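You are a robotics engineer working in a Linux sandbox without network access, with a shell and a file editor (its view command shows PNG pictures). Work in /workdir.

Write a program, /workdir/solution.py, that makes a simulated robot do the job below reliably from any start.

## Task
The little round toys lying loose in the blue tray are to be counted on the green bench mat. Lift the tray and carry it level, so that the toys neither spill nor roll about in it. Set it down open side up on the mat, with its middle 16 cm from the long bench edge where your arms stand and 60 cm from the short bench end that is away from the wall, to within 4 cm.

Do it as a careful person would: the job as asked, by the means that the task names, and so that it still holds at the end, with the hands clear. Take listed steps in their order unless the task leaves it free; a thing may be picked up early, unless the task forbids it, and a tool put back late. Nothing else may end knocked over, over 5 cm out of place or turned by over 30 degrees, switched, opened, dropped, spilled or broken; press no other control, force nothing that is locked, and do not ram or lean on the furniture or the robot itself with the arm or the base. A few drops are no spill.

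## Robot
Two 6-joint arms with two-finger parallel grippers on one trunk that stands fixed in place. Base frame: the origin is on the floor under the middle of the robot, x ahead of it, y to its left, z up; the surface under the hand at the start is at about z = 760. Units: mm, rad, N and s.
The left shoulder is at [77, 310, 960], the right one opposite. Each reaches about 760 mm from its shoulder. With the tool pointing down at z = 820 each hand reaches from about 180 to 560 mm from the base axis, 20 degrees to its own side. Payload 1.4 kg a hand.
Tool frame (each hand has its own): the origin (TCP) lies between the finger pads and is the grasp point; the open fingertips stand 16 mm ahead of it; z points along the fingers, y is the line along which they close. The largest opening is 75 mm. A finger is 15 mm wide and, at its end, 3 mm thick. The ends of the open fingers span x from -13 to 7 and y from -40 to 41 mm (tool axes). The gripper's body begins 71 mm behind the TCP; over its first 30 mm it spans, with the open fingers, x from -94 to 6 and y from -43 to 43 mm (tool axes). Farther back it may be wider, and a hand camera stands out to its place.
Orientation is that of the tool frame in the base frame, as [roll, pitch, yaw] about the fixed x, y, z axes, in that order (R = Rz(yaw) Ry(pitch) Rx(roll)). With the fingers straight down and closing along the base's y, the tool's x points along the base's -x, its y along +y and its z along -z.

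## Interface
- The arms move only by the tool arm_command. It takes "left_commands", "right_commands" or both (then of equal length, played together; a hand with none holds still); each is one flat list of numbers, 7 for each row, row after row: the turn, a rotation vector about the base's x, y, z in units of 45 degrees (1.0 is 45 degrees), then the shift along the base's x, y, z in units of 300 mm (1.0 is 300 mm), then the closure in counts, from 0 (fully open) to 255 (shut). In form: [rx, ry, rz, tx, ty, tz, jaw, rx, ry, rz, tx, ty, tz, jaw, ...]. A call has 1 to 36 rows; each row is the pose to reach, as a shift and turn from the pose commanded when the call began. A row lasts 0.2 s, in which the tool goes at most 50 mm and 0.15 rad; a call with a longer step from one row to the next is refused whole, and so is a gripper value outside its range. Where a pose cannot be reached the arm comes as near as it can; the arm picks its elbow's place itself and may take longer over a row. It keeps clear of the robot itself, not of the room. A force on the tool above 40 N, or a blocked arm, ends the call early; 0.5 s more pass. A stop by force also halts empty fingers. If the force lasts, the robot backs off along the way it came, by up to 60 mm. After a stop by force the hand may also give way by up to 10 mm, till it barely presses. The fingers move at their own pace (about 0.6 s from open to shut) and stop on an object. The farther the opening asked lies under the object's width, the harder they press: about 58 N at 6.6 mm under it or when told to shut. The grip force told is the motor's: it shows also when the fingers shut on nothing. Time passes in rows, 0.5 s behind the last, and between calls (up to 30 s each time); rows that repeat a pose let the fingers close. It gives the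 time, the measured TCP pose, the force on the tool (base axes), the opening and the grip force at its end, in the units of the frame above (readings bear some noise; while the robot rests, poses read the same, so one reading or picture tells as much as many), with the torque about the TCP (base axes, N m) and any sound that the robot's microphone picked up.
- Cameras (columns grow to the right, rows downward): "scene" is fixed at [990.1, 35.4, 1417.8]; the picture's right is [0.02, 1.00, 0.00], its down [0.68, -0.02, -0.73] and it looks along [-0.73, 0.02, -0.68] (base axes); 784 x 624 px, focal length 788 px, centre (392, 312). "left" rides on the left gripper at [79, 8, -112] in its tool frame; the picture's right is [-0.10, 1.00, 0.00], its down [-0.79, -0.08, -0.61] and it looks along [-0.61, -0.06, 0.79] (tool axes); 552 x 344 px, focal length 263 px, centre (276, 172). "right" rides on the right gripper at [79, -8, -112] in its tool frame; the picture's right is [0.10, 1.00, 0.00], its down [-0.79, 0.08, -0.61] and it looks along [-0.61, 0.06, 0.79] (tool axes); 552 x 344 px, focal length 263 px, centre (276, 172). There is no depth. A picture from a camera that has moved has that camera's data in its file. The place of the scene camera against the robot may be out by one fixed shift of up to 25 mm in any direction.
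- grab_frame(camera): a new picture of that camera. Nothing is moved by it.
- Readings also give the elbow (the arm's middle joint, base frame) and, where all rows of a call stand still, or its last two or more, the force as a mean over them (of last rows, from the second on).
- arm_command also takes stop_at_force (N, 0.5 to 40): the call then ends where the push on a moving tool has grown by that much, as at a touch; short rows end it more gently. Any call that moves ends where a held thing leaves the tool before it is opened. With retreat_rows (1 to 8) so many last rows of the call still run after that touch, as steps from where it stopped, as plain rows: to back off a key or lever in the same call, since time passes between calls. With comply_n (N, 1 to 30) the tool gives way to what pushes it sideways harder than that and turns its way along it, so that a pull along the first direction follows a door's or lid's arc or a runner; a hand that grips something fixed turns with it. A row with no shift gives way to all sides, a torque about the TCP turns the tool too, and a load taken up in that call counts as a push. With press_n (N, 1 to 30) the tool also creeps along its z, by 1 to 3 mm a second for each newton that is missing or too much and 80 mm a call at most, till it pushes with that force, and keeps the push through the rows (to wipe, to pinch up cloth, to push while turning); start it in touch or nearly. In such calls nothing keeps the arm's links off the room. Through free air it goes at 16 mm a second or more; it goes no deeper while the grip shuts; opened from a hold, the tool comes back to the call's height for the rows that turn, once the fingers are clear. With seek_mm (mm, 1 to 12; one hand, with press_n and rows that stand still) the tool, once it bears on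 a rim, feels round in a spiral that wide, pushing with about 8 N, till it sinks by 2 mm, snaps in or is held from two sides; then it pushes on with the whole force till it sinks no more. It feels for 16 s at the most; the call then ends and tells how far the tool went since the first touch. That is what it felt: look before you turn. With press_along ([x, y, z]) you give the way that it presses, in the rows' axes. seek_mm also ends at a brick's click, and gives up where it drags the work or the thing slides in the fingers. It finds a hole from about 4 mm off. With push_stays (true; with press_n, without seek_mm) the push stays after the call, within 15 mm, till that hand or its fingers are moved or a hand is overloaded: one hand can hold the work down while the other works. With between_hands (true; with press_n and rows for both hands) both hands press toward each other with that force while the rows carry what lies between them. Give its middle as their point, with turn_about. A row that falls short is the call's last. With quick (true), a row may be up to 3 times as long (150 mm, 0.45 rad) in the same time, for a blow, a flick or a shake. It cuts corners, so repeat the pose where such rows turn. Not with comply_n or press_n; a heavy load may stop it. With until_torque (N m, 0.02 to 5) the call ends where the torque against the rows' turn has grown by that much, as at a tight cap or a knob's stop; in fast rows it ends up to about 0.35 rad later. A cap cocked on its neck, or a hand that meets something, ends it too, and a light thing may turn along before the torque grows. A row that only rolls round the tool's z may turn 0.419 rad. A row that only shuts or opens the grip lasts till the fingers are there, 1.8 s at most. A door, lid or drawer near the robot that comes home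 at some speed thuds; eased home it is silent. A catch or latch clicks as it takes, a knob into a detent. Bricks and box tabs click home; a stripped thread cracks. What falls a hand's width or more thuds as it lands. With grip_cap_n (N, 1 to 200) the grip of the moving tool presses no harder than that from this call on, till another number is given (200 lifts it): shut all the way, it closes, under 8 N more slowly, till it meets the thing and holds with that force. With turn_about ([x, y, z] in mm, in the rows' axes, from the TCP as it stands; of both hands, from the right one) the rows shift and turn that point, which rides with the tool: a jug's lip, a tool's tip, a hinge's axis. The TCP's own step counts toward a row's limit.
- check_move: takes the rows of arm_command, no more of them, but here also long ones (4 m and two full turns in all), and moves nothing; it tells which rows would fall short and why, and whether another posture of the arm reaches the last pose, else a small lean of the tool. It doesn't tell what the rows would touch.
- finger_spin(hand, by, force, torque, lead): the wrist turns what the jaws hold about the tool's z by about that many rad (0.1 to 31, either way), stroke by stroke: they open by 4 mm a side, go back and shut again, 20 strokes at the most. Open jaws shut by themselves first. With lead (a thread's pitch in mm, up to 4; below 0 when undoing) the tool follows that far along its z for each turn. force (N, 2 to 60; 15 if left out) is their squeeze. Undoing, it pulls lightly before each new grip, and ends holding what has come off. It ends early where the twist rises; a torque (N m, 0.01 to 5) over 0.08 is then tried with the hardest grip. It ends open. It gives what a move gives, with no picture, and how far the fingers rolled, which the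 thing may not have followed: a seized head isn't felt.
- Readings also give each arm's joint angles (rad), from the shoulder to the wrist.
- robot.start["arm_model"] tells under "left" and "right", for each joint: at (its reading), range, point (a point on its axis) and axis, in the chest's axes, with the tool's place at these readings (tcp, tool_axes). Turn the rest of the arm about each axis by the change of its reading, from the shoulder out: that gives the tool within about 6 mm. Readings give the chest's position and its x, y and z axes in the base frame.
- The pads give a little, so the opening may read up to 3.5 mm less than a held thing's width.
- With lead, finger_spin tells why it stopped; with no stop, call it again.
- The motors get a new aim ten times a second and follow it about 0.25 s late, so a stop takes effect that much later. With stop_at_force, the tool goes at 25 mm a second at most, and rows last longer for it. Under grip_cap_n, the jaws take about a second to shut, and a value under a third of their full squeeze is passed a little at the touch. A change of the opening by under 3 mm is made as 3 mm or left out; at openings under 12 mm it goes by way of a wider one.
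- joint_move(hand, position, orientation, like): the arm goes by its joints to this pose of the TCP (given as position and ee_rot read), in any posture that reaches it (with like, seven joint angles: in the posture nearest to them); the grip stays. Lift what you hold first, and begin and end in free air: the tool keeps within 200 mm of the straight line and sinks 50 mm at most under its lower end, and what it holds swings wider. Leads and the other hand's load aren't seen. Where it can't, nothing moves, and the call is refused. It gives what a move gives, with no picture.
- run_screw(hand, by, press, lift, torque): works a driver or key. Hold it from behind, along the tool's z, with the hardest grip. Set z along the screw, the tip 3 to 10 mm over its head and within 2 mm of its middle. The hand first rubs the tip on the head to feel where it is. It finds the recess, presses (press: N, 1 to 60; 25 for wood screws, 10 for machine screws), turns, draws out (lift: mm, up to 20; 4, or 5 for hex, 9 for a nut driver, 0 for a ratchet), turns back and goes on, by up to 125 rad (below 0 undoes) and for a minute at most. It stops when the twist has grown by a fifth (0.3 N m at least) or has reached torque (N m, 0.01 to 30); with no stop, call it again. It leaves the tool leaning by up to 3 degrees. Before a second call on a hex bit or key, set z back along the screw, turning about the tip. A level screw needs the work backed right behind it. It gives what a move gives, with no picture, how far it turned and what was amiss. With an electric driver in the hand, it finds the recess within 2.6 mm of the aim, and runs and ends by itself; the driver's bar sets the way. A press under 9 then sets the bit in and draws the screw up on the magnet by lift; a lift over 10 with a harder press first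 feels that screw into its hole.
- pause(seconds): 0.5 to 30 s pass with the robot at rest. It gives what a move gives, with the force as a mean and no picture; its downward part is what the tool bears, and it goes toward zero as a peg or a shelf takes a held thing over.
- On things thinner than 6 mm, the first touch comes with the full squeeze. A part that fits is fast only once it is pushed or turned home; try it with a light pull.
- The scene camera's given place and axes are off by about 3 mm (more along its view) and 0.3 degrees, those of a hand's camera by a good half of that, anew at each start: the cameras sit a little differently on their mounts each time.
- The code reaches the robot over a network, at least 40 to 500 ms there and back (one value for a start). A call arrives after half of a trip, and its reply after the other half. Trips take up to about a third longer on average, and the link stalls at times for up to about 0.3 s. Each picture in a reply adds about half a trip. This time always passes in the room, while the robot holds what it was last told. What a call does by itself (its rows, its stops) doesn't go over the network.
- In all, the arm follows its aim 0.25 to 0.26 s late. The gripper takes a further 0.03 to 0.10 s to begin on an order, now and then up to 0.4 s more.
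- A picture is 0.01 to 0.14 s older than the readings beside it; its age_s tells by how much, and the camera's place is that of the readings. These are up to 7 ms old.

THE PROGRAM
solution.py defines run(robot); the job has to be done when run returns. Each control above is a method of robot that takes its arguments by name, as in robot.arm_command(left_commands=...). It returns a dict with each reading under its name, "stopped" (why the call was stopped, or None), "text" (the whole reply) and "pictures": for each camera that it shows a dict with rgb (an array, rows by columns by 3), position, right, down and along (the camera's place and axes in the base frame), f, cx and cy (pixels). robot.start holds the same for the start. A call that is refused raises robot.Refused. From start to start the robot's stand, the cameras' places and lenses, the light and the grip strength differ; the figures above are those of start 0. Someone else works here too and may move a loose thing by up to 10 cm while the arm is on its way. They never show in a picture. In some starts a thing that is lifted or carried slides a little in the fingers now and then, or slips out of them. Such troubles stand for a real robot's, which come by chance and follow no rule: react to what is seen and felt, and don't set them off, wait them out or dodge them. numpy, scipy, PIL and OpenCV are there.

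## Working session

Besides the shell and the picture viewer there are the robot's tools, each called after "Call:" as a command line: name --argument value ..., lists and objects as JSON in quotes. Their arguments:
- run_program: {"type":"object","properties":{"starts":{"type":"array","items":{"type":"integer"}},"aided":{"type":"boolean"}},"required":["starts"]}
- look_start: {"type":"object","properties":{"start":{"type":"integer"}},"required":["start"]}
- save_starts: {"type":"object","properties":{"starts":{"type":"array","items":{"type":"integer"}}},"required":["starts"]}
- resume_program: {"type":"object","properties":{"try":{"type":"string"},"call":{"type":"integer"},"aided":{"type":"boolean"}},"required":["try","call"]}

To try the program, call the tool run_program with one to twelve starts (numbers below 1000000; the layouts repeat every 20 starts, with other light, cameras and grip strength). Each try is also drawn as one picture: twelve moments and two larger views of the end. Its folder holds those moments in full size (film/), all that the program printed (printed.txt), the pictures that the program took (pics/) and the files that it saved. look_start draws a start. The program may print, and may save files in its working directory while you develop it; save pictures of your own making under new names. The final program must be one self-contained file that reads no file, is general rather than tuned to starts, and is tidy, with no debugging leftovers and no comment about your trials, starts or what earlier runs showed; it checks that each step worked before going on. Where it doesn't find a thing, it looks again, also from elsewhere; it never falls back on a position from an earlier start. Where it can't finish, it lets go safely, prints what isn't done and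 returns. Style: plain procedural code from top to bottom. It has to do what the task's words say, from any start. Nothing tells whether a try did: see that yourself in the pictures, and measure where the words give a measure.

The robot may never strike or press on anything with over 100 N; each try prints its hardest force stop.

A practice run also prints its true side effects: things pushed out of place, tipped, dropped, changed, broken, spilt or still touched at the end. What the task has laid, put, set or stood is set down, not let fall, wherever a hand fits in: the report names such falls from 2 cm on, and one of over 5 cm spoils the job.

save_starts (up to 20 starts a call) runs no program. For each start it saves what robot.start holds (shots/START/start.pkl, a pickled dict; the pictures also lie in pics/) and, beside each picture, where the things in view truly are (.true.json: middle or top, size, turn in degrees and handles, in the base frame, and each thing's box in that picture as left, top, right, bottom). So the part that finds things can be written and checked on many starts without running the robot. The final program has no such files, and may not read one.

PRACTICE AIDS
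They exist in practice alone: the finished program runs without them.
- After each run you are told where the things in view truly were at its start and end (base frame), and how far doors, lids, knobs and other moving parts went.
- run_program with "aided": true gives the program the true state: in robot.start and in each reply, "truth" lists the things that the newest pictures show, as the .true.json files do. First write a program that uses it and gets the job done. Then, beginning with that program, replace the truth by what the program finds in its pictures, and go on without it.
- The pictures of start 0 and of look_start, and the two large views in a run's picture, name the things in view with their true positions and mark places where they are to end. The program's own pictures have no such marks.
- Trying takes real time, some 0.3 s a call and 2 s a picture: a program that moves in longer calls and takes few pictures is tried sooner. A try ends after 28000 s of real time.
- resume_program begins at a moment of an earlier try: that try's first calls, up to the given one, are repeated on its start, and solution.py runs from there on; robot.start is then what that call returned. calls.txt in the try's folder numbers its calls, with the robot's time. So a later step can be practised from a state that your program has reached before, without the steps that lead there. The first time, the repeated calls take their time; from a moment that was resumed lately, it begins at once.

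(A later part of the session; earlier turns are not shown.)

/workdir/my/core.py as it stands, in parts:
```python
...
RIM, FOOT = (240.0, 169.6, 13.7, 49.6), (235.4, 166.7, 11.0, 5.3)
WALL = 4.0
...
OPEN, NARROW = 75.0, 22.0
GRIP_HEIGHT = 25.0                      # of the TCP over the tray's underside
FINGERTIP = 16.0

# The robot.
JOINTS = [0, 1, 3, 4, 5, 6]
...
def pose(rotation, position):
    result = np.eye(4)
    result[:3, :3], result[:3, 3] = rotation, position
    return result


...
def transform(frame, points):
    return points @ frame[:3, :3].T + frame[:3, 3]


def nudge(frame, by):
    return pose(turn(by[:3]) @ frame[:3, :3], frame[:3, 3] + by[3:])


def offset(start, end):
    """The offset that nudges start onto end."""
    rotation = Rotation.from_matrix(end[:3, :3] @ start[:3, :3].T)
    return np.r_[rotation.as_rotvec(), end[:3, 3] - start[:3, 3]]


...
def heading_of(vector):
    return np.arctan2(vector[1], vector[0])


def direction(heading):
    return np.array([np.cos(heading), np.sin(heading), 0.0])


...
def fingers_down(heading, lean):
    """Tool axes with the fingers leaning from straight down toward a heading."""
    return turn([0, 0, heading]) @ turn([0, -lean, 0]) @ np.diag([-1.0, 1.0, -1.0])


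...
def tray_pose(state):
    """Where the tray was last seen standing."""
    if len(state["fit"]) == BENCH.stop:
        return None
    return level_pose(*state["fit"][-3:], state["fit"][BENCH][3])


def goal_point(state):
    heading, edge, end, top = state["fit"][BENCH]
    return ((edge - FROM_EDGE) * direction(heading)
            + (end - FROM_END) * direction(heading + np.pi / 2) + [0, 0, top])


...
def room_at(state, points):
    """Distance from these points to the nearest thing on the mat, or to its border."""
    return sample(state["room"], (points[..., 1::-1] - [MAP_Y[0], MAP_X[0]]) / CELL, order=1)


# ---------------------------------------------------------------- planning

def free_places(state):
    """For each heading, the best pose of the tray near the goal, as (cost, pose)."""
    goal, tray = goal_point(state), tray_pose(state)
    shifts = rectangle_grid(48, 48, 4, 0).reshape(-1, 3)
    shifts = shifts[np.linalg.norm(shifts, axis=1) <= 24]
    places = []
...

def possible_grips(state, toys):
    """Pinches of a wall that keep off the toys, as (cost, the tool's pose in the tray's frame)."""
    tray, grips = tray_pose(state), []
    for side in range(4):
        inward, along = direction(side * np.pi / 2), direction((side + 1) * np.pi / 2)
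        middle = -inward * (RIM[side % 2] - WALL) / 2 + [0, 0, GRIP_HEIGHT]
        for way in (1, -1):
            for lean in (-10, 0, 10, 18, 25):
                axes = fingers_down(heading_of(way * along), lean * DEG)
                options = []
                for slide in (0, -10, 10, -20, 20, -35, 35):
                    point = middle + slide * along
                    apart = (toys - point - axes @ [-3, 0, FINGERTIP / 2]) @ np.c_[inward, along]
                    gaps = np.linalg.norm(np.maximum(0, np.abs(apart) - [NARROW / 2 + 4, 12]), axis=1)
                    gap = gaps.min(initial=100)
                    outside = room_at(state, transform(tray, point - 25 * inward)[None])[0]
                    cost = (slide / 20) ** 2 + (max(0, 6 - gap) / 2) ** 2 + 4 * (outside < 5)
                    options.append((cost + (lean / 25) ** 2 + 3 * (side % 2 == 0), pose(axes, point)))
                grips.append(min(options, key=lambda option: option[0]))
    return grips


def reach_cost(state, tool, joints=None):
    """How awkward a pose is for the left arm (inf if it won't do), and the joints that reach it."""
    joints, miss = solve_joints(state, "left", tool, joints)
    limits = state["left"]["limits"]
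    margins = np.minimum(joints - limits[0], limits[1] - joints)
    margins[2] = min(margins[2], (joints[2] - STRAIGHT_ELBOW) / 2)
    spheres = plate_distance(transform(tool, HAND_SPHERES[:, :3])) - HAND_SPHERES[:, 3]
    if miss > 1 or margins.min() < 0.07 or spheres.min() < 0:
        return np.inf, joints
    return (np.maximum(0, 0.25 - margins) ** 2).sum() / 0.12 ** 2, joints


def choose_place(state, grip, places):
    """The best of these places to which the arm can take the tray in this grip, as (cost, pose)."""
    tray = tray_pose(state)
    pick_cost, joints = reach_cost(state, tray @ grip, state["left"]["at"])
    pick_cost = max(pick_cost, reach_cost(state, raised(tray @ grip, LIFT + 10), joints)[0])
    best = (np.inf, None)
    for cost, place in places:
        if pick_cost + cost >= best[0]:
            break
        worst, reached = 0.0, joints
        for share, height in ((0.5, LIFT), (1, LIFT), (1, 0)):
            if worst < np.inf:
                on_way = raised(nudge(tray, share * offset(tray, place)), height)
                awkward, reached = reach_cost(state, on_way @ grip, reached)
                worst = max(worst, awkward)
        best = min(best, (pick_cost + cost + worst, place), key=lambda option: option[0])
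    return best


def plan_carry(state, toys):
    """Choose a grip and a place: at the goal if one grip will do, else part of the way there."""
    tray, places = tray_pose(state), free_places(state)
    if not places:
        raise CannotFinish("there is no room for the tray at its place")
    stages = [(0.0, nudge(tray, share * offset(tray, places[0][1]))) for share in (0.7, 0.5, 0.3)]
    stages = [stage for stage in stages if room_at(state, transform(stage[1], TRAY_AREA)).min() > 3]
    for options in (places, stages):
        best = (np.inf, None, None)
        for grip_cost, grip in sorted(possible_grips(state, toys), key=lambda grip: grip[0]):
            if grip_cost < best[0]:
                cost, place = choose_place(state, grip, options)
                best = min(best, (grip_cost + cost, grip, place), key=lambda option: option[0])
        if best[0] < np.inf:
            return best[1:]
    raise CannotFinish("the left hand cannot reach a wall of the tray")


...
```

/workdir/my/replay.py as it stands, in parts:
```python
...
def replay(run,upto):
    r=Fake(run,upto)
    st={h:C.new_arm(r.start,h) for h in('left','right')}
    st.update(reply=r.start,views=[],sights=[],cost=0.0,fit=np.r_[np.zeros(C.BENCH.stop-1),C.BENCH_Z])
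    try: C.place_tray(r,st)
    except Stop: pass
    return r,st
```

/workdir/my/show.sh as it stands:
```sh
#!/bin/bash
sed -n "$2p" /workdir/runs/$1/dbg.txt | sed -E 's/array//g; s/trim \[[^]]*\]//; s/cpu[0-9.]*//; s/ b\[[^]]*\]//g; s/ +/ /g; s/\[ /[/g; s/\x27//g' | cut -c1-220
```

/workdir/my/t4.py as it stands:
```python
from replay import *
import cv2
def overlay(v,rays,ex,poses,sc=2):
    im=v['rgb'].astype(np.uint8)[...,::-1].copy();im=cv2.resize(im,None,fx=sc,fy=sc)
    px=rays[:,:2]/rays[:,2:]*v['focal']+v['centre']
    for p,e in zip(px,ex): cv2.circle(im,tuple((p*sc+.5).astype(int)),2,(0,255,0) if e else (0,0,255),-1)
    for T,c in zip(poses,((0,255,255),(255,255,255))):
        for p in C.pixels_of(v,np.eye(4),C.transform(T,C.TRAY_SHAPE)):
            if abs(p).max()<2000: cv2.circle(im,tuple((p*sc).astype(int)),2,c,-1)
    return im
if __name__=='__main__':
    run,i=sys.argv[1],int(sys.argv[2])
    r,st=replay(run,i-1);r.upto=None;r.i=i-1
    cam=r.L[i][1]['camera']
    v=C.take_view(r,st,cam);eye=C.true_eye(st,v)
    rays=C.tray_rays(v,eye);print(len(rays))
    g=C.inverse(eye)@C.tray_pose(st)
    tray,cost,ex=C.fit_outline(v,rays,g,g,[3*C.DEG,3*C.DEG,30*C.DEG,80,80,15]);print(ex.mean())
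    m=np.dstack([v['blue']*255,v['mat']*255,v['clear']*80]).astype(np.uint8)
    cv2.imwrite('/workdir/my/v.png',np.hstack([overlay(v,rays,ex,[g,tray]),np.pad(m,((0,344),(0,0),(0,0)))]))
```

```bash
cd /workdir && for s in 12 17 18; do echo == $s; grep -n "inhand\|!!\|plan\|glide" runs/010_start$s/dbg.txt | sed -E 's/array//g; s/trim \[[^]]*\]//; s/cpu[0-9.]*//; s/ +/ /g; s/\[ /[/g; s/\x27//g' | grep -v glide | cut -c1-230; done
```

```text
== 12
14:plan grip [0. 82.8 25. ] head 45 lean 10 place [326.1 -125.8 760.2 41. 0. ] shift [0. 0. 0.] room 21 toycells 216
23:37 inhand (([0.1, -0.2, 0.4]), ([-1.7, 0.1, 0.5]), ([600.8, 136.2, 760.3, 44.5, 0.2])) T[601, 134, 785]y-45 tilt0 [760, 810] b[587, 177, 777] b[615, 92, 777]
24:39 inhand (([0.2, -0.2, -0.5]), ([2.4, 1. , -0.7]), ([598.7, 135.8, 759.9, 45.1, 0.4])) T[601, 135, 785]y-45 tilt0 [760, 810] b[587, 177, 777] b[615, 92, 777]
26:41 inhand (([0. , -0.4, -0. ]), ([1.7, -0. , -0.4]), ([597.3, 134.7, 761.5, 45. , 0.5])) T[601, 135, 786]y-45 tilt0 [760, 812] b[587, 177, 778] b[615, 92, 778]
28:43 inhand (([0. , -0.5, 0.1]), ([0.3, -0.3, 11.3]), ([596.1, 139.6, 762.9, 44.8, 1.2])) T[598, 138, 785]y-45 tilt0 [760, 810] b[586, 178, 777] b[612, 96, 777]
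30:45 inhand (([-0. , -0.4, 0. ]), ([1.5, 0.3, 2.6]), ([591.2, 138.7, 782.8, 44.9, 1.6])) T[594, 139, 806]y-45 tilt2 [777, 834] b[582, 180, 799] b[608, 97, 797]
31: !! 78.6 stopped in row 8 (left hand): the held thing left the tool; the commanded pose is now the measured one [stopped in row 8 (left hand): the held thing left the tool; the commanded pose is now the measured one]
37:plan grip [0. 82.8 25. ] head 46 lean -0 place [326.9 -125.5 760.6 38.4 0. ] shift [0. 0. 0.] room 24 toycells 228
46:65 inhand (([0.1, 0.2, 0.7]), ([-2.6, -0.6, 0.8]), ([577. , 118.7, 760.1, 45.9, 0.2])) T[577, 118, 785]y-43 tilt0 [760, 810] b[576, 143, 777] b[598, 70, 777]
47:67 inhand (([0.1, -0.2, -0.5]), ([2.5, 2.1, -0.1]), ([574.1, 118.3, 760.2, 46.5, 0.4])) T[576, 118, 785]y-43 tilt0 [760, 810] b[574, 144, 777] b[597, 70, 777]
49:69 inhand (([0. , -0.2, -0. ]), ([0.4, 0. , 0.3]), ([573.1, 118. , 762.7, 46.6, 0. ])) T[575, 119, 786]y-43 tilt0 [760, 812] b[573, 145, 778] b[596, 71, 777]
51:71 inhand (([0. , -0.7, 0.1]), ([0.9, -0.2, 10.4]), ([568.9, 118.9, 762.6, 46.7, 0.9])) T[572, 120, 785]y-43 tilt0 [760, 810] b[570, 145, 777] b[593, 72, 777]
53:73 inhand (([-0., 0., -0.]), ([-0.5, 0.2, 2.8]), ([570.8, 119.1, 788.5, 46.8, 0.9])) T[573, 119, 812]y-43 tilt1 [784, 839] b[571, 145, 804] b[594, 72, 803]
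55:75 inhand (([0., -0., -0.]), ([-0. , 0. , 0.4]), ([536.6, 83.5, 791.4, 45.4, 0.5])) T[540, 87, 815]y-44 tilt1 [788, 842] b[538, 112, 807] b[560, 39, 806]
57:77 inhand (([0. , 0.2, 0. ]), ([-0.4, 0. , 0.1]), ([503.9, 48.8, 794.7, 44.1, 0.4])) T[506, 51, 819]y-46 tilt1 [792, 845] b[506, 76, 811] b[525, 3, 810]
59:79 inhand (([-0. , -0.1, -0. ]), ([0.2, 0. , 0.1]), ([468.4, 13.6, 795.5, 43.3, 0.3])) T[471, 17, 819]y-46 tilt1 [793, 845] b[471, 42, 811] b[490, -32, 810]
61:81 inhand (([-0. , -0. , -0.1]), ([0.3, 0.1, 0. ]), ([431.9, -22.5, 795. , 42. , 0.4])) T[436, -20, 819]y-48 tilt1 [792, 846] b[436, 5, 812] b[453, -69, 810]
63:83 inhand (([-0., 0., -0.]), ([0.1, 0. , -0. ]), ([396.6, -55.1, 796.4, 40.8, 0.2])) T[400, -53, 820]y-49 tilt1 [794, 847] b[401, -27, 813] b[416, -102, 812]
65:85 inhand (([0., -0., 0.]), ([-0.1, -0. , 0.1]), ([360.3, -92.5, 798.9, 39.5, 0.4])) T[365, -89, 823]y-50 tilt1 [796, 849] b[366, -64, 815] b[380, -139, 814]
67:87 inhand (([-0., -0., 0.]), ([-0.4, 0. , 0. ]), ([326.8, -123.2, 794. , 38.7, 0.7])) T[332, -121, 818]y-51 tilt1 [790, 846] b[333, -95, 811] b[346, -170, 809]
69:89 inhand (([0.1, -0.7, -0. ]), ([1.2, -0. , 0.9]), ([327. , -127.3, 778.8, 38.5, 0.7])) T[332, -124, 803]y-51 tilt1 [776, 831] b[333, -99, 796] b[346, -174, 794]
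71:91 inhand (([0. , 0.7, 0. ]), ([-1.1, -0. , -0.5]), ([328.5, -123.9, 768.1, 38.3, 0.4])) T[331, -122, 792]y-52 tilt1 [766, 818] b[332, -97, 784] b[344, -172, 783]
== 17
14:plan grip [0. 82.8 25. ] head 45 lean -0 place [325.3 -125.8 760.2 41. 0. ] shift [0. 0. 0.] room 21 toycells 198
26:40 inhand (([0.1, 0.1, 0.7]), ([-2.6, -1. , 0.8]), ([602.1, 135.9, 759.7, 44.1, 0.1])) T[601, 134, 785]y-45 tilt0 [760, 810] b[587, 177, 777] b[615, 92, 777]
27:42 inhand (([0.1, -0.1, -0.5]), ([3. , 4.2, 0.7]), ([597.5, 137.3, 761. , 45. , 0.2])) T[599, 137, 785]y-45 tilt0 [760, 810] b[585, 179, 777] b[613, 95, 777]
29:44 inhand (([0. , -0.1, 0. ]), ([-0.3, -0.1, 0.4]), ([596.7, 138.2, 761.7, 45.2, 0.3])) T[598, 138, 786]y-45 tilt1 [760, 812] b[583, 180, 778] b[612, 96, 777]
31:46 inhand (([0.1, -0.3, -0.1]), ([1.4, 0.1, 0.3]), ([594.3, 138.8, 777.5, 45.6, 0.7])) T[597, 139, 802]y-44 tilt1 [776, 829] b[582, 181, 795] b[611, 97, 793]
33:48 inhand (([-0. , 0.1, -0. ]), ([-1.1, -0. , 0.4]), ([597.1, 139.8, 795.4, 44.9, 0.2])) T[598, 138, 820]y-45 tilt1 [795, 846] b[584, 180, 813] b[612, 96, 812]
35:50 inhand (([-0.1, 0.4, -0.1]), ([0.1, 0.3, 38.5]), ([565.1, 104.9, 760.8, 45. , 0.3])) T[566, 106, 786]y-45 tilt1 [760, 812] b[560, 139, 778] b[580, 65, 778]
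41:plan grip [0. 82.8 25. ] head 45 lean -0 place [325.3 -125.3 760.5 40.8 0. ] shift [0. 0. 0.] room 22 toycells 202
50:70 inhand (([-0.1, 0.2, 0.3]), ([-0.9, -0.1, 1.4]), ([565.9, 106.8, 759.2, 44.5, 0.2])) T[566, 105, 785]y-45 tilt0 [760, 810] b[561, 137, 777] b[580, 63, 777]
51:72 inhand (([0. , 0.1, -0.3]), ([2. , 3.9, 0.4]), ([563.8, 108.1, 759.7, 44.8, 0.3])) T[565, 107, 785]y-45 tilt0 [760, 810] b[559, 139, 777] b[578, 65, 777]
53:74 inhand (([0. , -0.1, -0. ]), ([0.6, 0.1, 0.5]), ([561.7, 107.5, 760.2, 44.8, 0.2])) T[565, 107, 786]y-45 tilt0 [760, 812] b[559, 139, 778] b[577, 66, 777]
55:76 inhand (([0. , 0.1, 0. ]), ([-0.1, 0. , 0.6]), ([558.7, 111.2, 769.1, 44.8, 1.7])) T[561, 110, 793]y-45 tilt2 [764, 823] b[555, 142, 786] b[573, 69, 784]
57:78 inhand (([0. , -0.2, 0.1]), ([-1.1, -0.1, 0.9]), ([561.8, 111.4, 788.5, 44.7, 1.1])) T[563, 110, 814]y-45 tilt2 [786, 842] b[558, 142, 807] b[576, 68, 805]
59:80 inhand (([-0.2, -0.2, -0.3]), ([0.1, -0.2, 35.1]), ([530.4, 74. , 761.8, 44.9, 0.2])) T[532, 75, 785]y-45 tilt0 [760, 811] b[526, 107, 778] b[544, 35, 777]
65:plan grip [0. 82.8 25. ] head 45 lean -0 place [325.3 -125.5 760.7 40.7 0. ] shift [0. 0. 0.] room 22 toycells 202
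74:100 inhand (([0. , 0.3, 0.3]), ([-2.1, -0.1, 1. ]), ([531.9, 77.3, 759.8, 44.5, 0.3])) T[532, 75, 785]y-45 tilt0 [760, 810] b[527, 106, 777] b[544, 34, 777]
75:102 inhand (([0.1, 0.1, -0.4]), ([2.6, 2.7, -0.8]), ([528.8, 76.7, 759.8, 44.8, 0.4])) T[531, 76, 785]y-45 tilt0 [760, 810] b[526, 107, 777] b[543, 35, 777]
77:104 inhand (([0. , 0.2, 0.1]), ([-0.4, -0.1, -0.2]), ([528.1, 75.7, 761.7, 44.7, 0.4])) T[530, 76, 785]y-45 tilt0 [760, 811] b[525, 108, 778] b[542, 36, 777]
79:106 inhand (([0. , 0.2, -0. ]), ([0.4, 0.1, -0.1]), ([522.6, 80.3, 770.2, 45.3, 1.8])) T[526, 81, 793]y-45 tilt2 [765, 822] b[520, 112, 786] b[538, 40, 784]
81:108 inhand (([0. , -0.2, 0.1]), ([-1.9, -0.1, 1.1]), ([527.3, 80.1, 790.3, 44.8, 0.8])) T[529, 79, 814]y-45 tilt2 [786, 843] b[523, 110, 807] b[541, 38, 805]
83:110 inhand (([-0., -0., -0.]), ([0.9, 0. , 0.2]), ([492.7, 43.3, 794.4, 44.2, 0.2])) T[494, 44, 818]y-46 tilt1 [791, 846] b[489, 75, 811] b[506, 3, 809]
85:112 inhand (([-0. , 0.1, -0. ]), ([0.1, 0.1, -0.1]), ([463. , 9.5, 796.9, 43.8, 0.3])) T[464, 10, 821]y-46 tilt1 [794, 847] b[459, 42, 813] b[476, -31, 812]
87:114 inhand (([-0. , -0.2, -0. ]), ([0.3, 0. , 0. ]), ([423.1, -24.1, 794.9, 42.6, 0.3])) T[426, -23, 819]y-47 tilt1 [792, 846] b[422, 8, 812] b[437, -64, 811]
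89:116 inhand (([0. , -0.3, -0. ]), ([0.6, 0. , 0.4]), ([390.8, -58.3, 794.3, 42.2, 0.3])) T[394, -57, 818]y-48 tilt1 [791, 846] b[390, -25, 811] b[405, -98, 810]
91:118 inhand (([0. , 0.1, -0. ]), ([-0.2, 0. , -0.1]), ([358.5, -91.2, 796.2, 41.3, 0.1])) T[362, -90, 821]y-49 tilt1 [794, 847] b[358, -59, 813] b[371, -132, 812]
93:120 inhand (([-0. , 0.1, 0. ]), ([0.1, 0. , -0.1]), ([325.2, -124.9, 797.1, 40.8, 0.2])) T[329, -124, 821]y-49 tilt1 [794, 848] b[326, -92, 814] b[338, -165, 812]
95:122 inhand (([0. , 0.1, 0. ]), ([-0.5, -0. , -0.3]), ([325.1, -126. , 781.1, 40.8, 0.2])) T[329, -125, 805]y-49 tilt1 [777, 832] b[325, -93, 797] b[338, -166, 796]
97:124 inhand (([-0. , -0.2, 0.1]), ([-0.3, -0.1, 0.6]), ([325. , -124.8, 766.3, 40.8, 0.4])) T[328, -124, 791]y-49 tilt1 [763, 819] b[325, -93, 784] b[338, -166, 782]
== 18
14:plan grip [0. 82.8 25. ] head 45 lean -0 place [325.6 -125.8 758.9 41.1 0. ] shift [0. 0. 0.] room 21 toycells 215
25:39 inhand (([0.1, 0.1, 0. ]), ([0.6, -0.1, 0.6]), ([600.4, 137.3, 758.6, 45.1, 0.1])) T[601, 134, 785]y-45 tilt0 [760, 810] b[587, 177, 777] b[615, 92, 777]
26:41 inhand (([0.1, 0. , -0.1]), ([0.6, 1.7, 0.3]), ([599.6, 136.9, 758.6, 45. , 0.3])) T[600, 135, 785]y-45 tilt0 [760, 810] b[586, 178, 777] b[615, 93, 777]
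28:43 inhand (([0., -0., -0.]), ([0.3, 0.2, -0.1]), ([600.9, 138.6, 772.1, 45.1, 0.5])) T[603, 137, 798]y-45 tilt1 [771, 825] b[588, 180, 791] b[617, 95, 790]
30:45 inhand (([0., -0., 0.]), ([-0.2, 0. , 0.2]), ([599.3, 138.2, 776.5, 44.9, 0.5])) T[601, 137, 802]y-45 tilt1 [775, 829] b[586, 180, 795] b[615, 95, 793]
32:47 inhand (([0. , 0.1, 0. ]), ([-0.4, 0. , 0.2]), ([601.1, 138.2, 796.7, 44.9, 0.5])) T[602, 137, 822]y-45 tilt1 [795, 849] b[588, 180, 815] b[616, 95, 814]
34:49 inhand (([0., -0., -0.]), ([0.1, 0. , 0. ]), ([560.1, 105.8, 784.3, 44.9, 0.9])) T[562, 105, 810]y-45 tilt1 [782, 837] b[547, 148, 803] b[576, 62, 801]
35: !! 78.7 stopped in row 5 (left hand): the held thing left the tool; the commanded pose is now the measured one [stopped in row 5 (left hand): the held thing left the tool; the commanded pose is now the measured one]
41:plan grip [0. 82.8 25. ] head 46 lean -0 place [326. -125.4 759.3 37.6 0. ] shift [0. 0. 0.] room 23 toycells 227
50:69 inhand (([0. , 0.2, 0.5]), ([-1.9, -0. , 1. ]), ([560.9, 104.8, 758.5, 45.2, 0.2])) T[560, 101, 785]y-44 tilt0 [760, 810] b[547, 141, 777] b[575, 58, 777]
51:71 inhand (([0.1, -0.1, -0.5]), ([2.7, 0.6, -0.1]), ([559.1, 103.4, 758.4, 45.6, 0.2])) T[560, 101, 785]y-44 tilt0 [760, 810] b[547, 141, 777] b[575, 58, 777]
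53:73 inhand (([0. , -0. , 0.1]), ([0.1, 0.1, 0.3]), ([557.3, 104.6, 759.9, 45.5, 0.4])) T[559, 102, 786]y-44 tilt1 [760, 812] b[545, 142, 779] b[574, 59, 778]
55:75 inhand (([0. , -0. , -0.1]), ([0.5, 0.1, 0.2]), ([553.6, 105.8, 767.6, 45.5, 1.5])) T[556, 104, 792]y-45 tilt2 [764, 821] b[542, 145, 786] b[570, 61, 783]
57:77 inhand (([0. , -0.1, 0.1]), ([-0.7, 0. , 0.5]), ([557. , 106. , 789.1, 45.5, 0.8])) T[558, 103, 814]y-45 tilt1 [787, 841] b[545, 144, 807] b[573, 61, 805]
59:79 inhand (([0. , 0.3, 0. ]), ([-0.8, 0. , -0. ]), ([525.2, 73. , 791.8, 44.9, 0.3])) T[526, 71, 817]y-45 tilt1 [790, 845] b[513, 112, 810] b[541, 29, 808]
61:81 inhand (([-0., -0., 0.]), ([0.5, -0. , 0.1]), ([491.7, 38.4, 793.4, 43.5, 0.4])) T[494, 37, 819]y-46 tilt1 [792, 846] b[481, 79, 812] b[507, -5, 810]
63:83 inhand (([-0. , 0.1, 0. ]), ([-0.3, -0. , -0.1]), ([459.6, 5.4, 795.3, 42. , 0.2])) T[461, 5, 820]y-48 tilt1 [793, 848] b[450, 46, 813] b[473, -38, 812]
65:85 inhand (([-0. , -0.1, 0. ]), ([0.1, -0. , 0.1]), ([425.2, -27.3, 793.9, 41.4, 0.1])) T[426, -28, 819]y-49 tilt1 [792, 847] b[416, 13, 812] b[438, -72, 811]
67:87 inhand (([-0. , -0.1, -0.1]), ([0.4, 0. , 0.1]), ([391.6, -61.5, 794.9, 39.9, 0.1])) T[393, -62, 820]y-50 tilt1 [793, 848] b[384, -20, 813] b[404, -105, 812]
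69:89 inhand (([-0. , 0.1, 0. ]), ([-0.1, -0. , -0.1]), ([358.8, -92.8, 795.7, 38.7, 0.3])) T[361, -93, 821]y-51 tilt1 [794, 848] b[352, -51, 814] b[370, -137, 812]
71:91 inhand (([-0. , -0.1, 0. ]), ([0., 0., 0.]), ([325.5, -126.4, 795.2, 37.3, 0.4])) T[328, -126, 820]y-53 tilt1 [793, 846] b[320, -84, 812] b[336, -170, 811]
73:93 inhand (([-0., 0., 0.]), ([-0.8, -0. , -0.1]), ([324.9, -125.8, 780.6, 37.8, 0.4])) T[327, -126, 806]y-52 tilt1 [779, 832] b[319, -84, 798] b[336, -170, 797]
75:95 inhand (([0. , -0.2, -0. ]), ([0.8, -0. , 0.3]), ([323.9, -125.3, 765.4, 37.8, 0.3])) T[326, -125, 791]y-52 tilt1 [764, 818] b[318, -83, 784] b[335, -169, 783]
```

```bash
cd /workdir && cat my/replay.py; cat my/t9.py | head -30; ls my; sed -n 1,12p runs/010_start17/calls.txt | cut -c1-150
```

```text
import pickle,sys,numpy as np,importlib
sys.path.insert(0,'/workdir/my')
import core as C
np.set_printoptions(precision=2,suppress=True,linewidth=200)
class Stop(BaseException): pass
class Fake:
    class Refused(Exception): pass
    def __init__(s,run,upto=None):
        s.L=pickle.load(open(f'/workdir/runs/{run}/log.pkl','rb'));s.start=s.L[0][2];s.i=0;s.upto=upto
    def nxt(s,kind):
        s.i+=1
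        if s.upto and s.i>s.upto or s.i>=len(s.L): raise Stop()
        assert s.L[s.i][0]==kind,(s.i,kind)
        return s.L[s.i][2]
    def arm_command(s,**k): return s.nxt('arm')
    def grab_frame(s,**k): return s.nxt('grab')
def replay(run,upto):
    r=Fake(run,upto)
    st={h:C.new_arm(r.start,h) for h in('left','right')}
    st.update(reply=r.start,views=[],sights=[],cost=0.0,fit=np.r_[np.zeros(C.BENCH.stop-1),C.BENCH_Z])
    try: C.place_tray(r,st)
    except Stop: pass
    return r,st
from replay import *
import cv2
from t4 import overlay
D=pickle.load(open('data.pkl','rb'));DEG=C.DEG
def inhand(r,st,exp,spread,behind):
    view=C.take_view(r,st,'left');rays=C.tray_rays(view,C.true_eye(st,view),behind)
    tool=C.inverse(st['left']['camera'])
    tray,_,ex=C.fit_outline(view,rays,tool@exp,tool,spread)
    return C.inverse(tool)@tray,ex,overlay(view,rays,ex,[tool@exp,tray],1)
ims=[]
for d in D:
  if d['run']=='009_start7':continue
  for behind in('mat','clear'):
    r=Fake(d['run']);L=r.L;st=dict(d['state']);held=None;E=[]
    for i in range(34,len(L)):
        if L[i][0]=='arm':
            st['reply']=L[i][2]
            if held is not None and L[i][2]['left_finger_gap']>15: break
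            continue
        g=st['reply']['left_finger_gap']
        if g>6 or g<2 or L[i][1]['camera']!='left':continue
        r.i=i-1
        if held is None: held=C.inverse(C.true_tool(st,'left'))@C.tray_pose(st);sp=[.5*DEG,.5*DEG,3*DEG,10,10,3]
        else: sp=[.3*DEG,6*DEG,.3*DEG,8,.5,8]
        held,ex,im=inhand(r,st,held,sp,behind);T=C.true_tool(st,'left')@held
        t=[t for t in L[i][2]['truth'] if 'tray' in t['name']][0]
        E.append([T[2,3]+25-t['centre'][2],np.degrees(C.tilt_of(T)),t['tilt'],ex.mean()])
        if d['run']=='009_start9' and i in(47,53,55): ims.append(im)
    E=np.array(E);print(d['run'],behind,len(E),'dz',E[:,0].round(0),'tilt err max %.1f'%abs(E[:,1]-E[:,2]).max(),'minexpl %.2f'%E[:,3].min())
cv2.imwrite('/workdir/my/v.png',np.vstack([np.hstack(ims[k:k+3]) for k in (0,3)]))
D.pkl
col.py
core.py
data.pkl
data.py
dbg.py
e1.py
e2.py
e3.py
f1.py
f2.py
f3.py
f4.py
f4b.py
f5.py
f6.py
f7.py
kin.py
lefts.png
lib.py
montage.py
mv.py
ov.py
replay.py
rights.png
scenes.png
show.sh
summ.py
t1.py
t2.py
t3.py
t4.py
t5.py
t6.py
t7.py
t8.py
t9.py
tri.py
truth.py
v.png
v2.png
vis.py
1 0.2 s grab_frame
2 5.1 s arm_command
3 5.4 s grab_frame
4 8.9 s arm_command
5 9.3 s grab_frame
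6 12.5 s arm_command
7 12.8 s grab_frame
8 17.0 s arm_command
9 17.3 s grab_frame
10 22.2 s arm_command
11 22.5 s grab_frame
12 25.9 s arm_command
```

View /workdir/runs/010_start17/film.png

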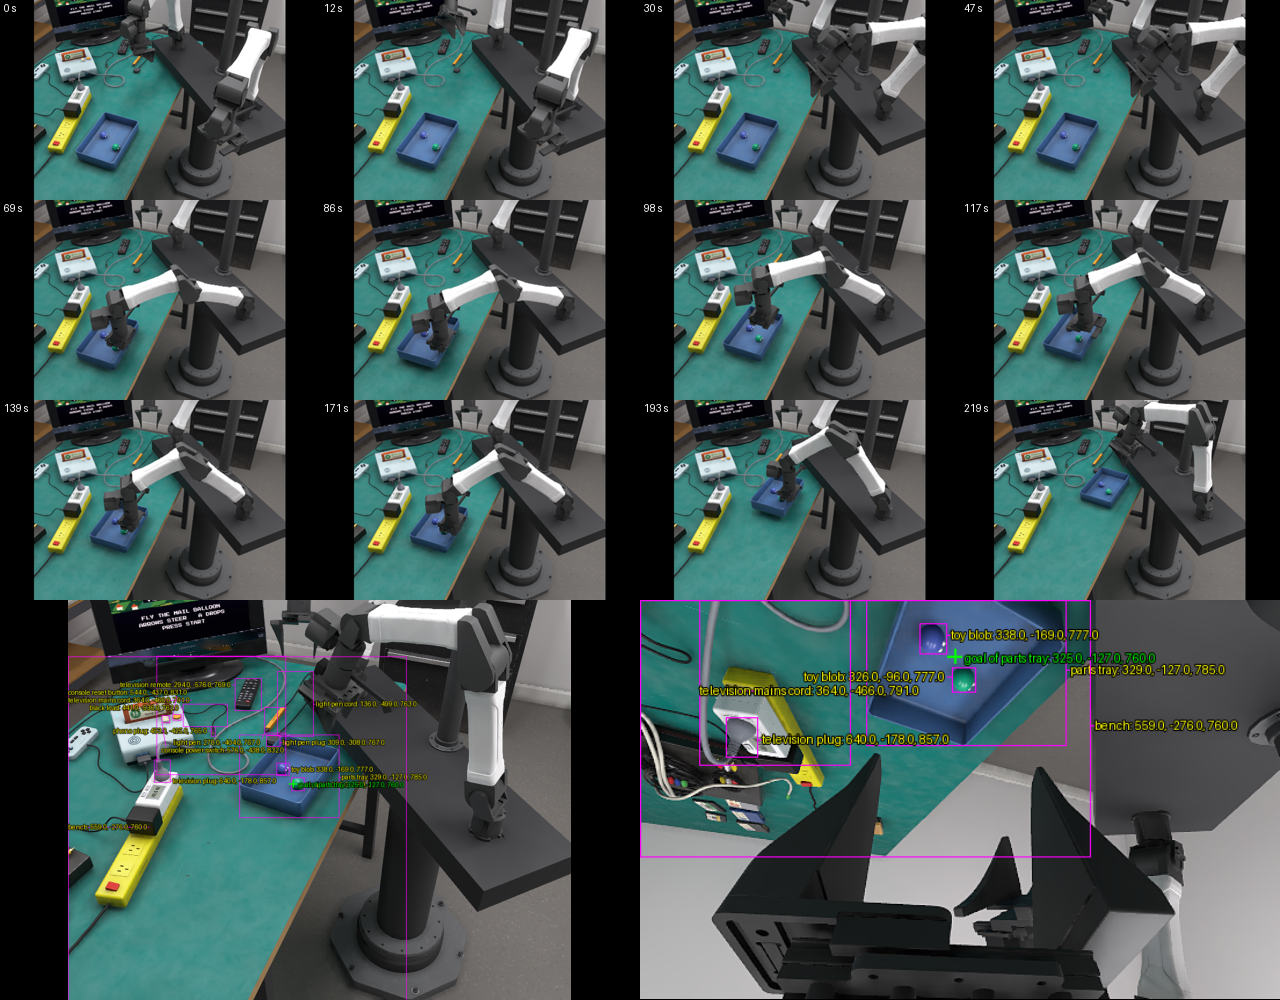

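```bash
cd /workdir/my && cat > t10.py <<'E'
from replay import *
import time
DEG=C.DEG
for run in ('010_start3','010_start13','010_start7'):
    r,st=replay(run,27)
    T0=C.tray_pose(st);toys=np.zeros((0,3));f0=st['fit'].copy()
    print(run,T0[:2,3],C.goal_point(st))
    room0=st['room'].copy()
    for ang in range(0,360,45):
        out=[]
        for dist,rot in((50,0),(100,0),(100,25),(100,-25)):
            st['fit']=f0.copy();st['fit'][-3:]+=[dist*np.cos(ang*DEG),dist*np.sin(ang*DEG),rot*DEG]
            T=C.tray_pose(st)
            free=C.room_at(st,C.transform(T,C.TRAY_AREA)).min()
            try:
                g,p=C.plan_carry(st,toys);G=T@g
                way=C.offset(T,p)
                rr=min(C.room_at(st,C.transform(C.nudge(T,way*s),C.TRAY_AREA)).min() for s in np.linspace(0.2,1,9))
                out.append(f"[free{free:3.0f} g{g[:2,3].round(0)} l{np.degrees(np.arcsin(-G[2,0])):.0f} d{np.linalg.norm(p[:2,3]-C.goal_point(st)[:2]):.0f} r{rr:.0f}]")
            except C.CannotFinish as e: out.append(f'[free{free:3.0f} FAIL]')
        print(ang,*out)
E
python3 t10.py
```

```text
010_start3 [633.54  97.49] [ 361.78 -163.21  760.12]
0 [free -2 FAIL] [free -2 FAIL] [free -2 FAIL] [free -2 FAIL]
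45 [free -2 g[ 0. 83.] l25 d0 r4] [free -2 FAIL] [free -2 FAIL] [free -2 g[-118.    0.] l25 d0 r-2]
90 [free -2 g[ 0. 83.] l18 d0 r23] [free -2 g[-118.    0.] l18 d0 r16] [free -2 g[-20.  83.] l-0 d0 r-2] [free -2 g[20. 83.] l25 d0 r-2]
135 [free  6 g[ 0. 83.] l-0 d0 r23] [free -2 g[-118.    0.] l18 d0 r-2] [free -2 g[ 0. 83.] l-0 d0 r-2] [free -2 g[-118.  -10.] l18 d0 r-2]
180 [free 41 g[ 0. 83.] l-0 d0 r23] [free  9 g[-118.    0.] l18 d0 r19] [free -2 g[-20.  83.] l-0 d0 r-2] [free -2 g[20. 83.] l-0 d0 r-2]
225 [free  7 g[ 0. 83.] l10 d0 r7] [free  7 g[ 0. 83.] l-0 d0 r7] [free 14 g[ 0. 83.] l-0 d0 r11] [free -2 g[ 0. 83.] l10 d0 r5]
270 [free -0 g[ 0. 83.] l-10 d0 r-2] [free -2 FAIL] [free -2 FAIL] [free -2 g[-118.    0.] l25 d0 r-2]
315 [free -1 FAIL] [free -2 FAIL] [free -2 FAIL] [free -2 FAIL]
010_start13 [600.5  134.09] [ 327.25 -125.54  760.56]
0 [free -2 g[ 0. 83.] l25 d4 r-1] [free -2 FAIL] [free -2 FAIL] [free -2 FAIL]
45 [free -2 g[ 0. 83.] l18 d0 r-0] [free -2 g[ 0. 83.] l25 d4 r-2] [free -2 FAIL] [free -2 g[-118.    0.] l10 d0 r-2]
90 [free -2 g[ 0. 83.] l10 d0 r22] [free -2 g[-118.    0.] l10 d0 r17] [free -2 g[-20.  83.] l-0 d0 r-2] [free -2 g[20. 83.] l18 d0 r-2]
135 [free  6 g[ 0. 83.] l-0 d0 r22] [free -2 g[-118.    0.] l10 d0 r-2] [free -2 g[118. -10.] l18 d0 r-2] [free -2 g[-118.    0.] l10 d0 r-2]
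180 [free 41 g[ 0. 83.] l-0 d0 r22] [free  9 g[-118.    0.] l10 d0 r19] [free -2 g[-20.  83.] l-0 d0 r-2] [free -2 g[20. 83.] l-0 d0 r-2]
225 [free  7 g[ 0. 83.] l-0 d0 r8] [free  7 g[ 0. 83.] l-0 d0 r17] [free 30 g[ 0. 83.] l-0 d0 r11] [free  0 g[ 0. 83.] l-0 d0 r27]
270 [free  1 g[ 0. 83.] l10 d0 r0] [free  2 g[ 0. 83.] l-0 d0 r3] [free -2 g[ 0. 83.] l-10 d4 r0] [free -2 g[ 0. 83.] l25 d4 r2]
315 [free  0 g[ 0. 83.] l-10 d0 r2] [free -2 FAIL] [free -2 FAIL] [free -2 FAIL]
010_start7 [561.41 166.55] [290.21 -91.69 760.85]
0 [free -2 g[ 0. 83.] l10 d13 r14] [free -2 g[ 0. 83.] l25 d18 r-2] [free -2 FAIL] [free -2 g[ 0. 83.] l25 d14 r-2]
45 [free -1 g[ 0. 83.] l-0 d13 r14] [free -2 g[ 0. 83.] l10 d13 r-2] [free -2 g[ 0. 83.] l10 d8 r-2] [free -2 g[ 0. 83.] l18 d13 r-2]
90 [free -2 g[ 0. 83.] l-0 d13 r14] [free -2 g[ 0. 83.] l-0 d13 r9] [free -2 g[118.  -0.] l25 d0 r-2] [free -2 g[ -0. -83.] l18 d14 r-2]
135 [free  8 g[-10.  83.] l-0 d13 r14] [free -2 g[118.  -0.] l18 d4 r-2] [free -2 g[118. -10.] l10 d0 r-2] [free -2 g[ -0. -83.] l18 d14 r-2]
180 [free 41 g[ 0. 83.] l-0 d13 r14] [free  7 g[ -0. -83.] l10 d4 r11] [free -2 g[ -0. -83.] l10 d6 r-2] [free -2 g[ -0. -83.] l18 d14 r-2]
225 [free 58 g[ 0. 83.] l-0 d13 r14] [free 76 g[ 0. 83.] l10 d4 r9] [free 42 g[ 0. 83.] l10 d8 r3] [free 43 g[ 0. 83.] l-0 d14 r16]
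270 [free 35 g[ 0. 83.] l-0 d13 r14] [free 10 g[ 0. 83.] l10 d4 r-2] [free  9 g[ 0. 83.] l10 d8 r-2] [free -2 g[ 0. 83.] l10 d14 r6]
315 [free  8 g[ 0. 83.] l10 d13 r14] [free -2 g[ 0. 83.] l-10 d16 r-2] [free -2 FAIL] [free -2 g[ 0. 83.] l25 d14 r-2]
```

```bash
cd /workdir && python3 - <<'E'
s=open('my/core.py').read()
old=s[s.index("def possible_grips(state, toys):"):s.index("def reach_cost(")]
new='''def possible_grips(state, toys):
    """Pinches of a wall that keep off the toys, as (cost, the tool's pose in the tray's frame)."""
    tray, grips = tray_pose(state), []
    for side, way, lean in product(range(4), (1, -1), LEANS):
        inward, along = direction(side * np.pi / 2), direction((side + 1) * np.pi / 2)
        middle = -inward * (RIM[side % 2] - WALL) / 2 + [0, 0, GRIP_HEIGHT]
        axes = fingers_down(heading_of(way * along), lean * DEG)
        farthest = RIM[1 - side % 2] / 2 - 28
        for slides in (np.arange(-30, 31, 10), farthest - np.array([0, 15]), np.array([0, 15]) - farthest):
            options = []
            for slide in slides:
                point = middle + slide * along
                apart = (toys - point - axes @ [-3, 0, FINGERTIP / 2]) @ np.c_[inward, along]
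                gaps = np.linalg.norm(np.maximum(0, np.abs(apart) - [NARROW / 2 + 4, 12]), axis=1)
                outside = room_at(state, transform(tray, point - 25 * inward)[None])[0]
                cost = (slide / 20) ** 2 + (max(0, 6 - gaps.min(initial=6)) / 2) ** 2 + 4 * (outside < 5)
                options.append((cost + (lean / 25) ** 2 + 3 * (side % 2 == 0), pose(axes, point)))
            grips.append(cheapest(*options))
    return grips


'''
s=s.replace(old,new)
s=s.replace("import cv2\n","from itertools import product\n\nimport cv2\n")
s=s.replace("FINGERTIP = 16.0\n","FINGERTIP = 16.0\nLEANS = (-10, 0, 10, 18, 25)            # degrees along the wall; beyond them the hand meets the rim\n")
s=s.replace('''# ---------------------------------------------------------------- planning

''','''# ---------------------------------------------------------------- planning

def cheapest(*options):
    return min(options, key=lambda option: option[0])


''')
s=s.replace("best = min(best, (pick_cost + cost + worst, place), key=lambda option: option[0])","best = cheapest(best, (pick_cost + cost + worst, place))")
s=s.replace("best = min(best, (grip_cost + cost, grip, place), key=lambda option: option[0])","best = cheapest(best, (grip_cost + cost, grip, place))")
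open('my/core.py','w').write(s)
E
cd my; time python3 t10.py
```

```text
010_start3 [633.54  97.49] [ 361.78 -163.21  760.12]
0 [free -2 g[-118.   42.] l25 d0 r-2] [free -2 FAIL] [free -2 FAIL] [free -2 FAIL]
45 [free -2 g[ 0. 83.] l25 d0 r4] [free -2 g[-118.   42.] l25 d0 r-2] [free -2 FAIL] [free -2 g[-118.    0.] l25 d0 r-2]
90 [free -2 g[ 0. 83.] l18 d0 r23] [free -2 g[-118.    0.] l18 d0 r16] [free -2 g[-20.  83.] l-0 d0 r-2] [free -2 g[20. 83.] l25 d0 r-2]
135 [free  6 g[ 0. 83.] l-0 d0 r23] [free -2 g[-118.    0.] l18 d0 r-2] [free -2 g[ 0. 83.] l-0 d0 r-2] [free -2 g[-118.  -10.] l18 d0 r-2]
180 [free 41 g[ 0. 83.] l-0 d0 r23] [free  9 g[-118.    0.] l18 d0 r19] [free -2 g[-20.  83.] l-0 d0 r-2] [free -2 g[20. 83.] l-0 d0 r-2]
225 [free  7 g[ 0. 83.] l10 d0 r7] [free  7 g[ 0. 83.] l-0 d0 r7] [free 14 g[ 0. 83.] l-0 d0 r11] [free -2 g[ 0. 83.] l10 d0 r5]
270 [free -0 g[ 0. 83.] l-10 d0 r-2] [free -2 g[-118.   42.] l25 d0 r-2] [free -2 FAIL] [free -2 g[-118.    0.] l25 d0 r-2]
315 [free -1 g[-118.   42.] l25 d0 r-2] [free -2 FAIL] [free -2 FAIL] [free -2 FAIL]
010_start13 [600.5  134.09] [ 327.25 -125.54  760.56]
0 [free -2 g[ 0. 83.] l25 d4 r-1] [free -2 g[-118.   42.] l25 d6 r-2] [free -2 FAIL] [free -2 g[-118.   42.] l25 d6 r-2]
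45 [free -2 g[ 0. 83.] l18 d0 r-0] [free -2 g[ 0. 83.] l25 d4 r-2] [free -2 g[-118.   42.] l25 d6 r-1] [free -2 g[-118.    0.] l10 d0 r-2]
90 [free -2 g[ 0. 83.] l10 d0 r22] [free -2 g[-118.    0.] l10 d0 r17] [free -2 g[-20.  83.] l-0 d0 r-2] [free -2 g[20. 83.] l18 d0 r-2]
135 [free  6 g[ 0. 83.] l-0 d0 r22] [free -2 g[-118.    0.] l10 d0 r-2] [free -2 g[118. -10.] l18 d0 r-2] [free -2 g[-118.    0.] l10 d0 r-2]
180 [free 41 g[ 0. 83.] l-0 d0 r22] [free  9 g[-118.    0.] l10 d0 r19] [free -2 g[-20.  83.] l-0 d0 r-2] [free -2 g[20. 83.] l-0 d0 r-2]
225 [free  7 g[ 0. 83.] l-0 d0 r8] [free  7 g[ 0. 83.] l-0 d0 r17] [free 30 g[ 0. 83.] l-0 d0 r11] [free  0 g[ 0. 83.] l-0 d0 r27]
270 [free  1 g[ 0. 83.] l10 d0 r0] [free  2 g[ 0. 83.] l-0 d0 r3] [free -2 g[ 0. 83.] l-10 d4 r0] [free -2 g[ 0. 83.] l25 d4 r2]
315 [free  0 g[ 0. 83.] l-10 d0 r2] [free -2 g[-118.   42.] l25 d6 r-2] [free -2 FAIL] [free -2 g[-118.   42.] l25 d6 r-2]
010_start7 [561.41 166.55] [290.21 -91.69 760.85]
0 [free -2 g[ 0. 83.] l10 d13 r14] [free -2 g[ 0. 83.] l25 d18 r-2] [free -2 g[-118.   42.] l25 d18 r-1] [free -2 g[ 0. 83.] l25 d14 r-2]
45 [free -1 g[ 0. 83.] l-0 d13 r14] [free -2 g[ 0. 83.] l10 d13 r-2] [free -2 g[ 0. 83.] l10 d8 r-2] [free -2 g[ 0. 83.] l18 d13 r-2]
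90 [free -2 g[ 0. 83.] l-0 d13 r14] [free -2 g[ 0. 83.] l-0 d13 r9] [free -2 g[-30.  83.] l10 d12 r-2] [free -2 g[ -0. -83.] l18 d14 r-2]
135 [free  8 g[-10.  83.] l-0 d13 r14] [free -2 g[118.  -0.] l18 d4 r-2] [free -2 g[118. -10.] l10 d0 r-2] [free -2 g[ -0. -83.] l18 d14 r-2]
180 [free 41 g[ 0. 83.] l-0 d13 r14] [free  7 g[ -0. -83.] l10 d4 r11] [free -2 g[ -0. -83.] l10 d6 r-2] [free -2 g[ -0. -83.] l18 d14 r-2]
225 [free 58 g[ 0. 83.] l-0 d13 r14] [free 76 g[ 0. 83.] l10 d4 r9] [free 42 g[ 0. 83.] l10 d8 r3] [free 43 g[ 0. 83.] l-0 d14 r16]
270 [free 35 g[ 0. 83.] l-0 d13 r14] [free 10 g[ 0. 83.] l10 d4 r-2] [free  9 g[ 0. 83.] l10 d8 r-2] [free -2 g[ 0. 83.] l10 d14 r6]
315 [free  8 g[ 0. 83.] l10 d13 r14] [free -2 g[ 0. 83.] l-10 d16 r-2] [free -2 g[118.  42.] l25 d12 r-1] [free -2 g[ 0. 83.] l25 d14 r-2]
real	4m10.888s
user	4m11.804s
sys	0m0.273s
```

```bash
cd /workdir && cat my/core.py my/dbg.py > solution.py && cat >> solution.py <<'E'

_pg=possible_grips
def possible_grips(state,toys):
    return [g for g in _pg(state,toys) if (abs(g[1][0,3])>110 and abs(g[1][1,3])>40) or (70<abs(g[1][0,3])<110)]
E
```

```text
(no output)
```

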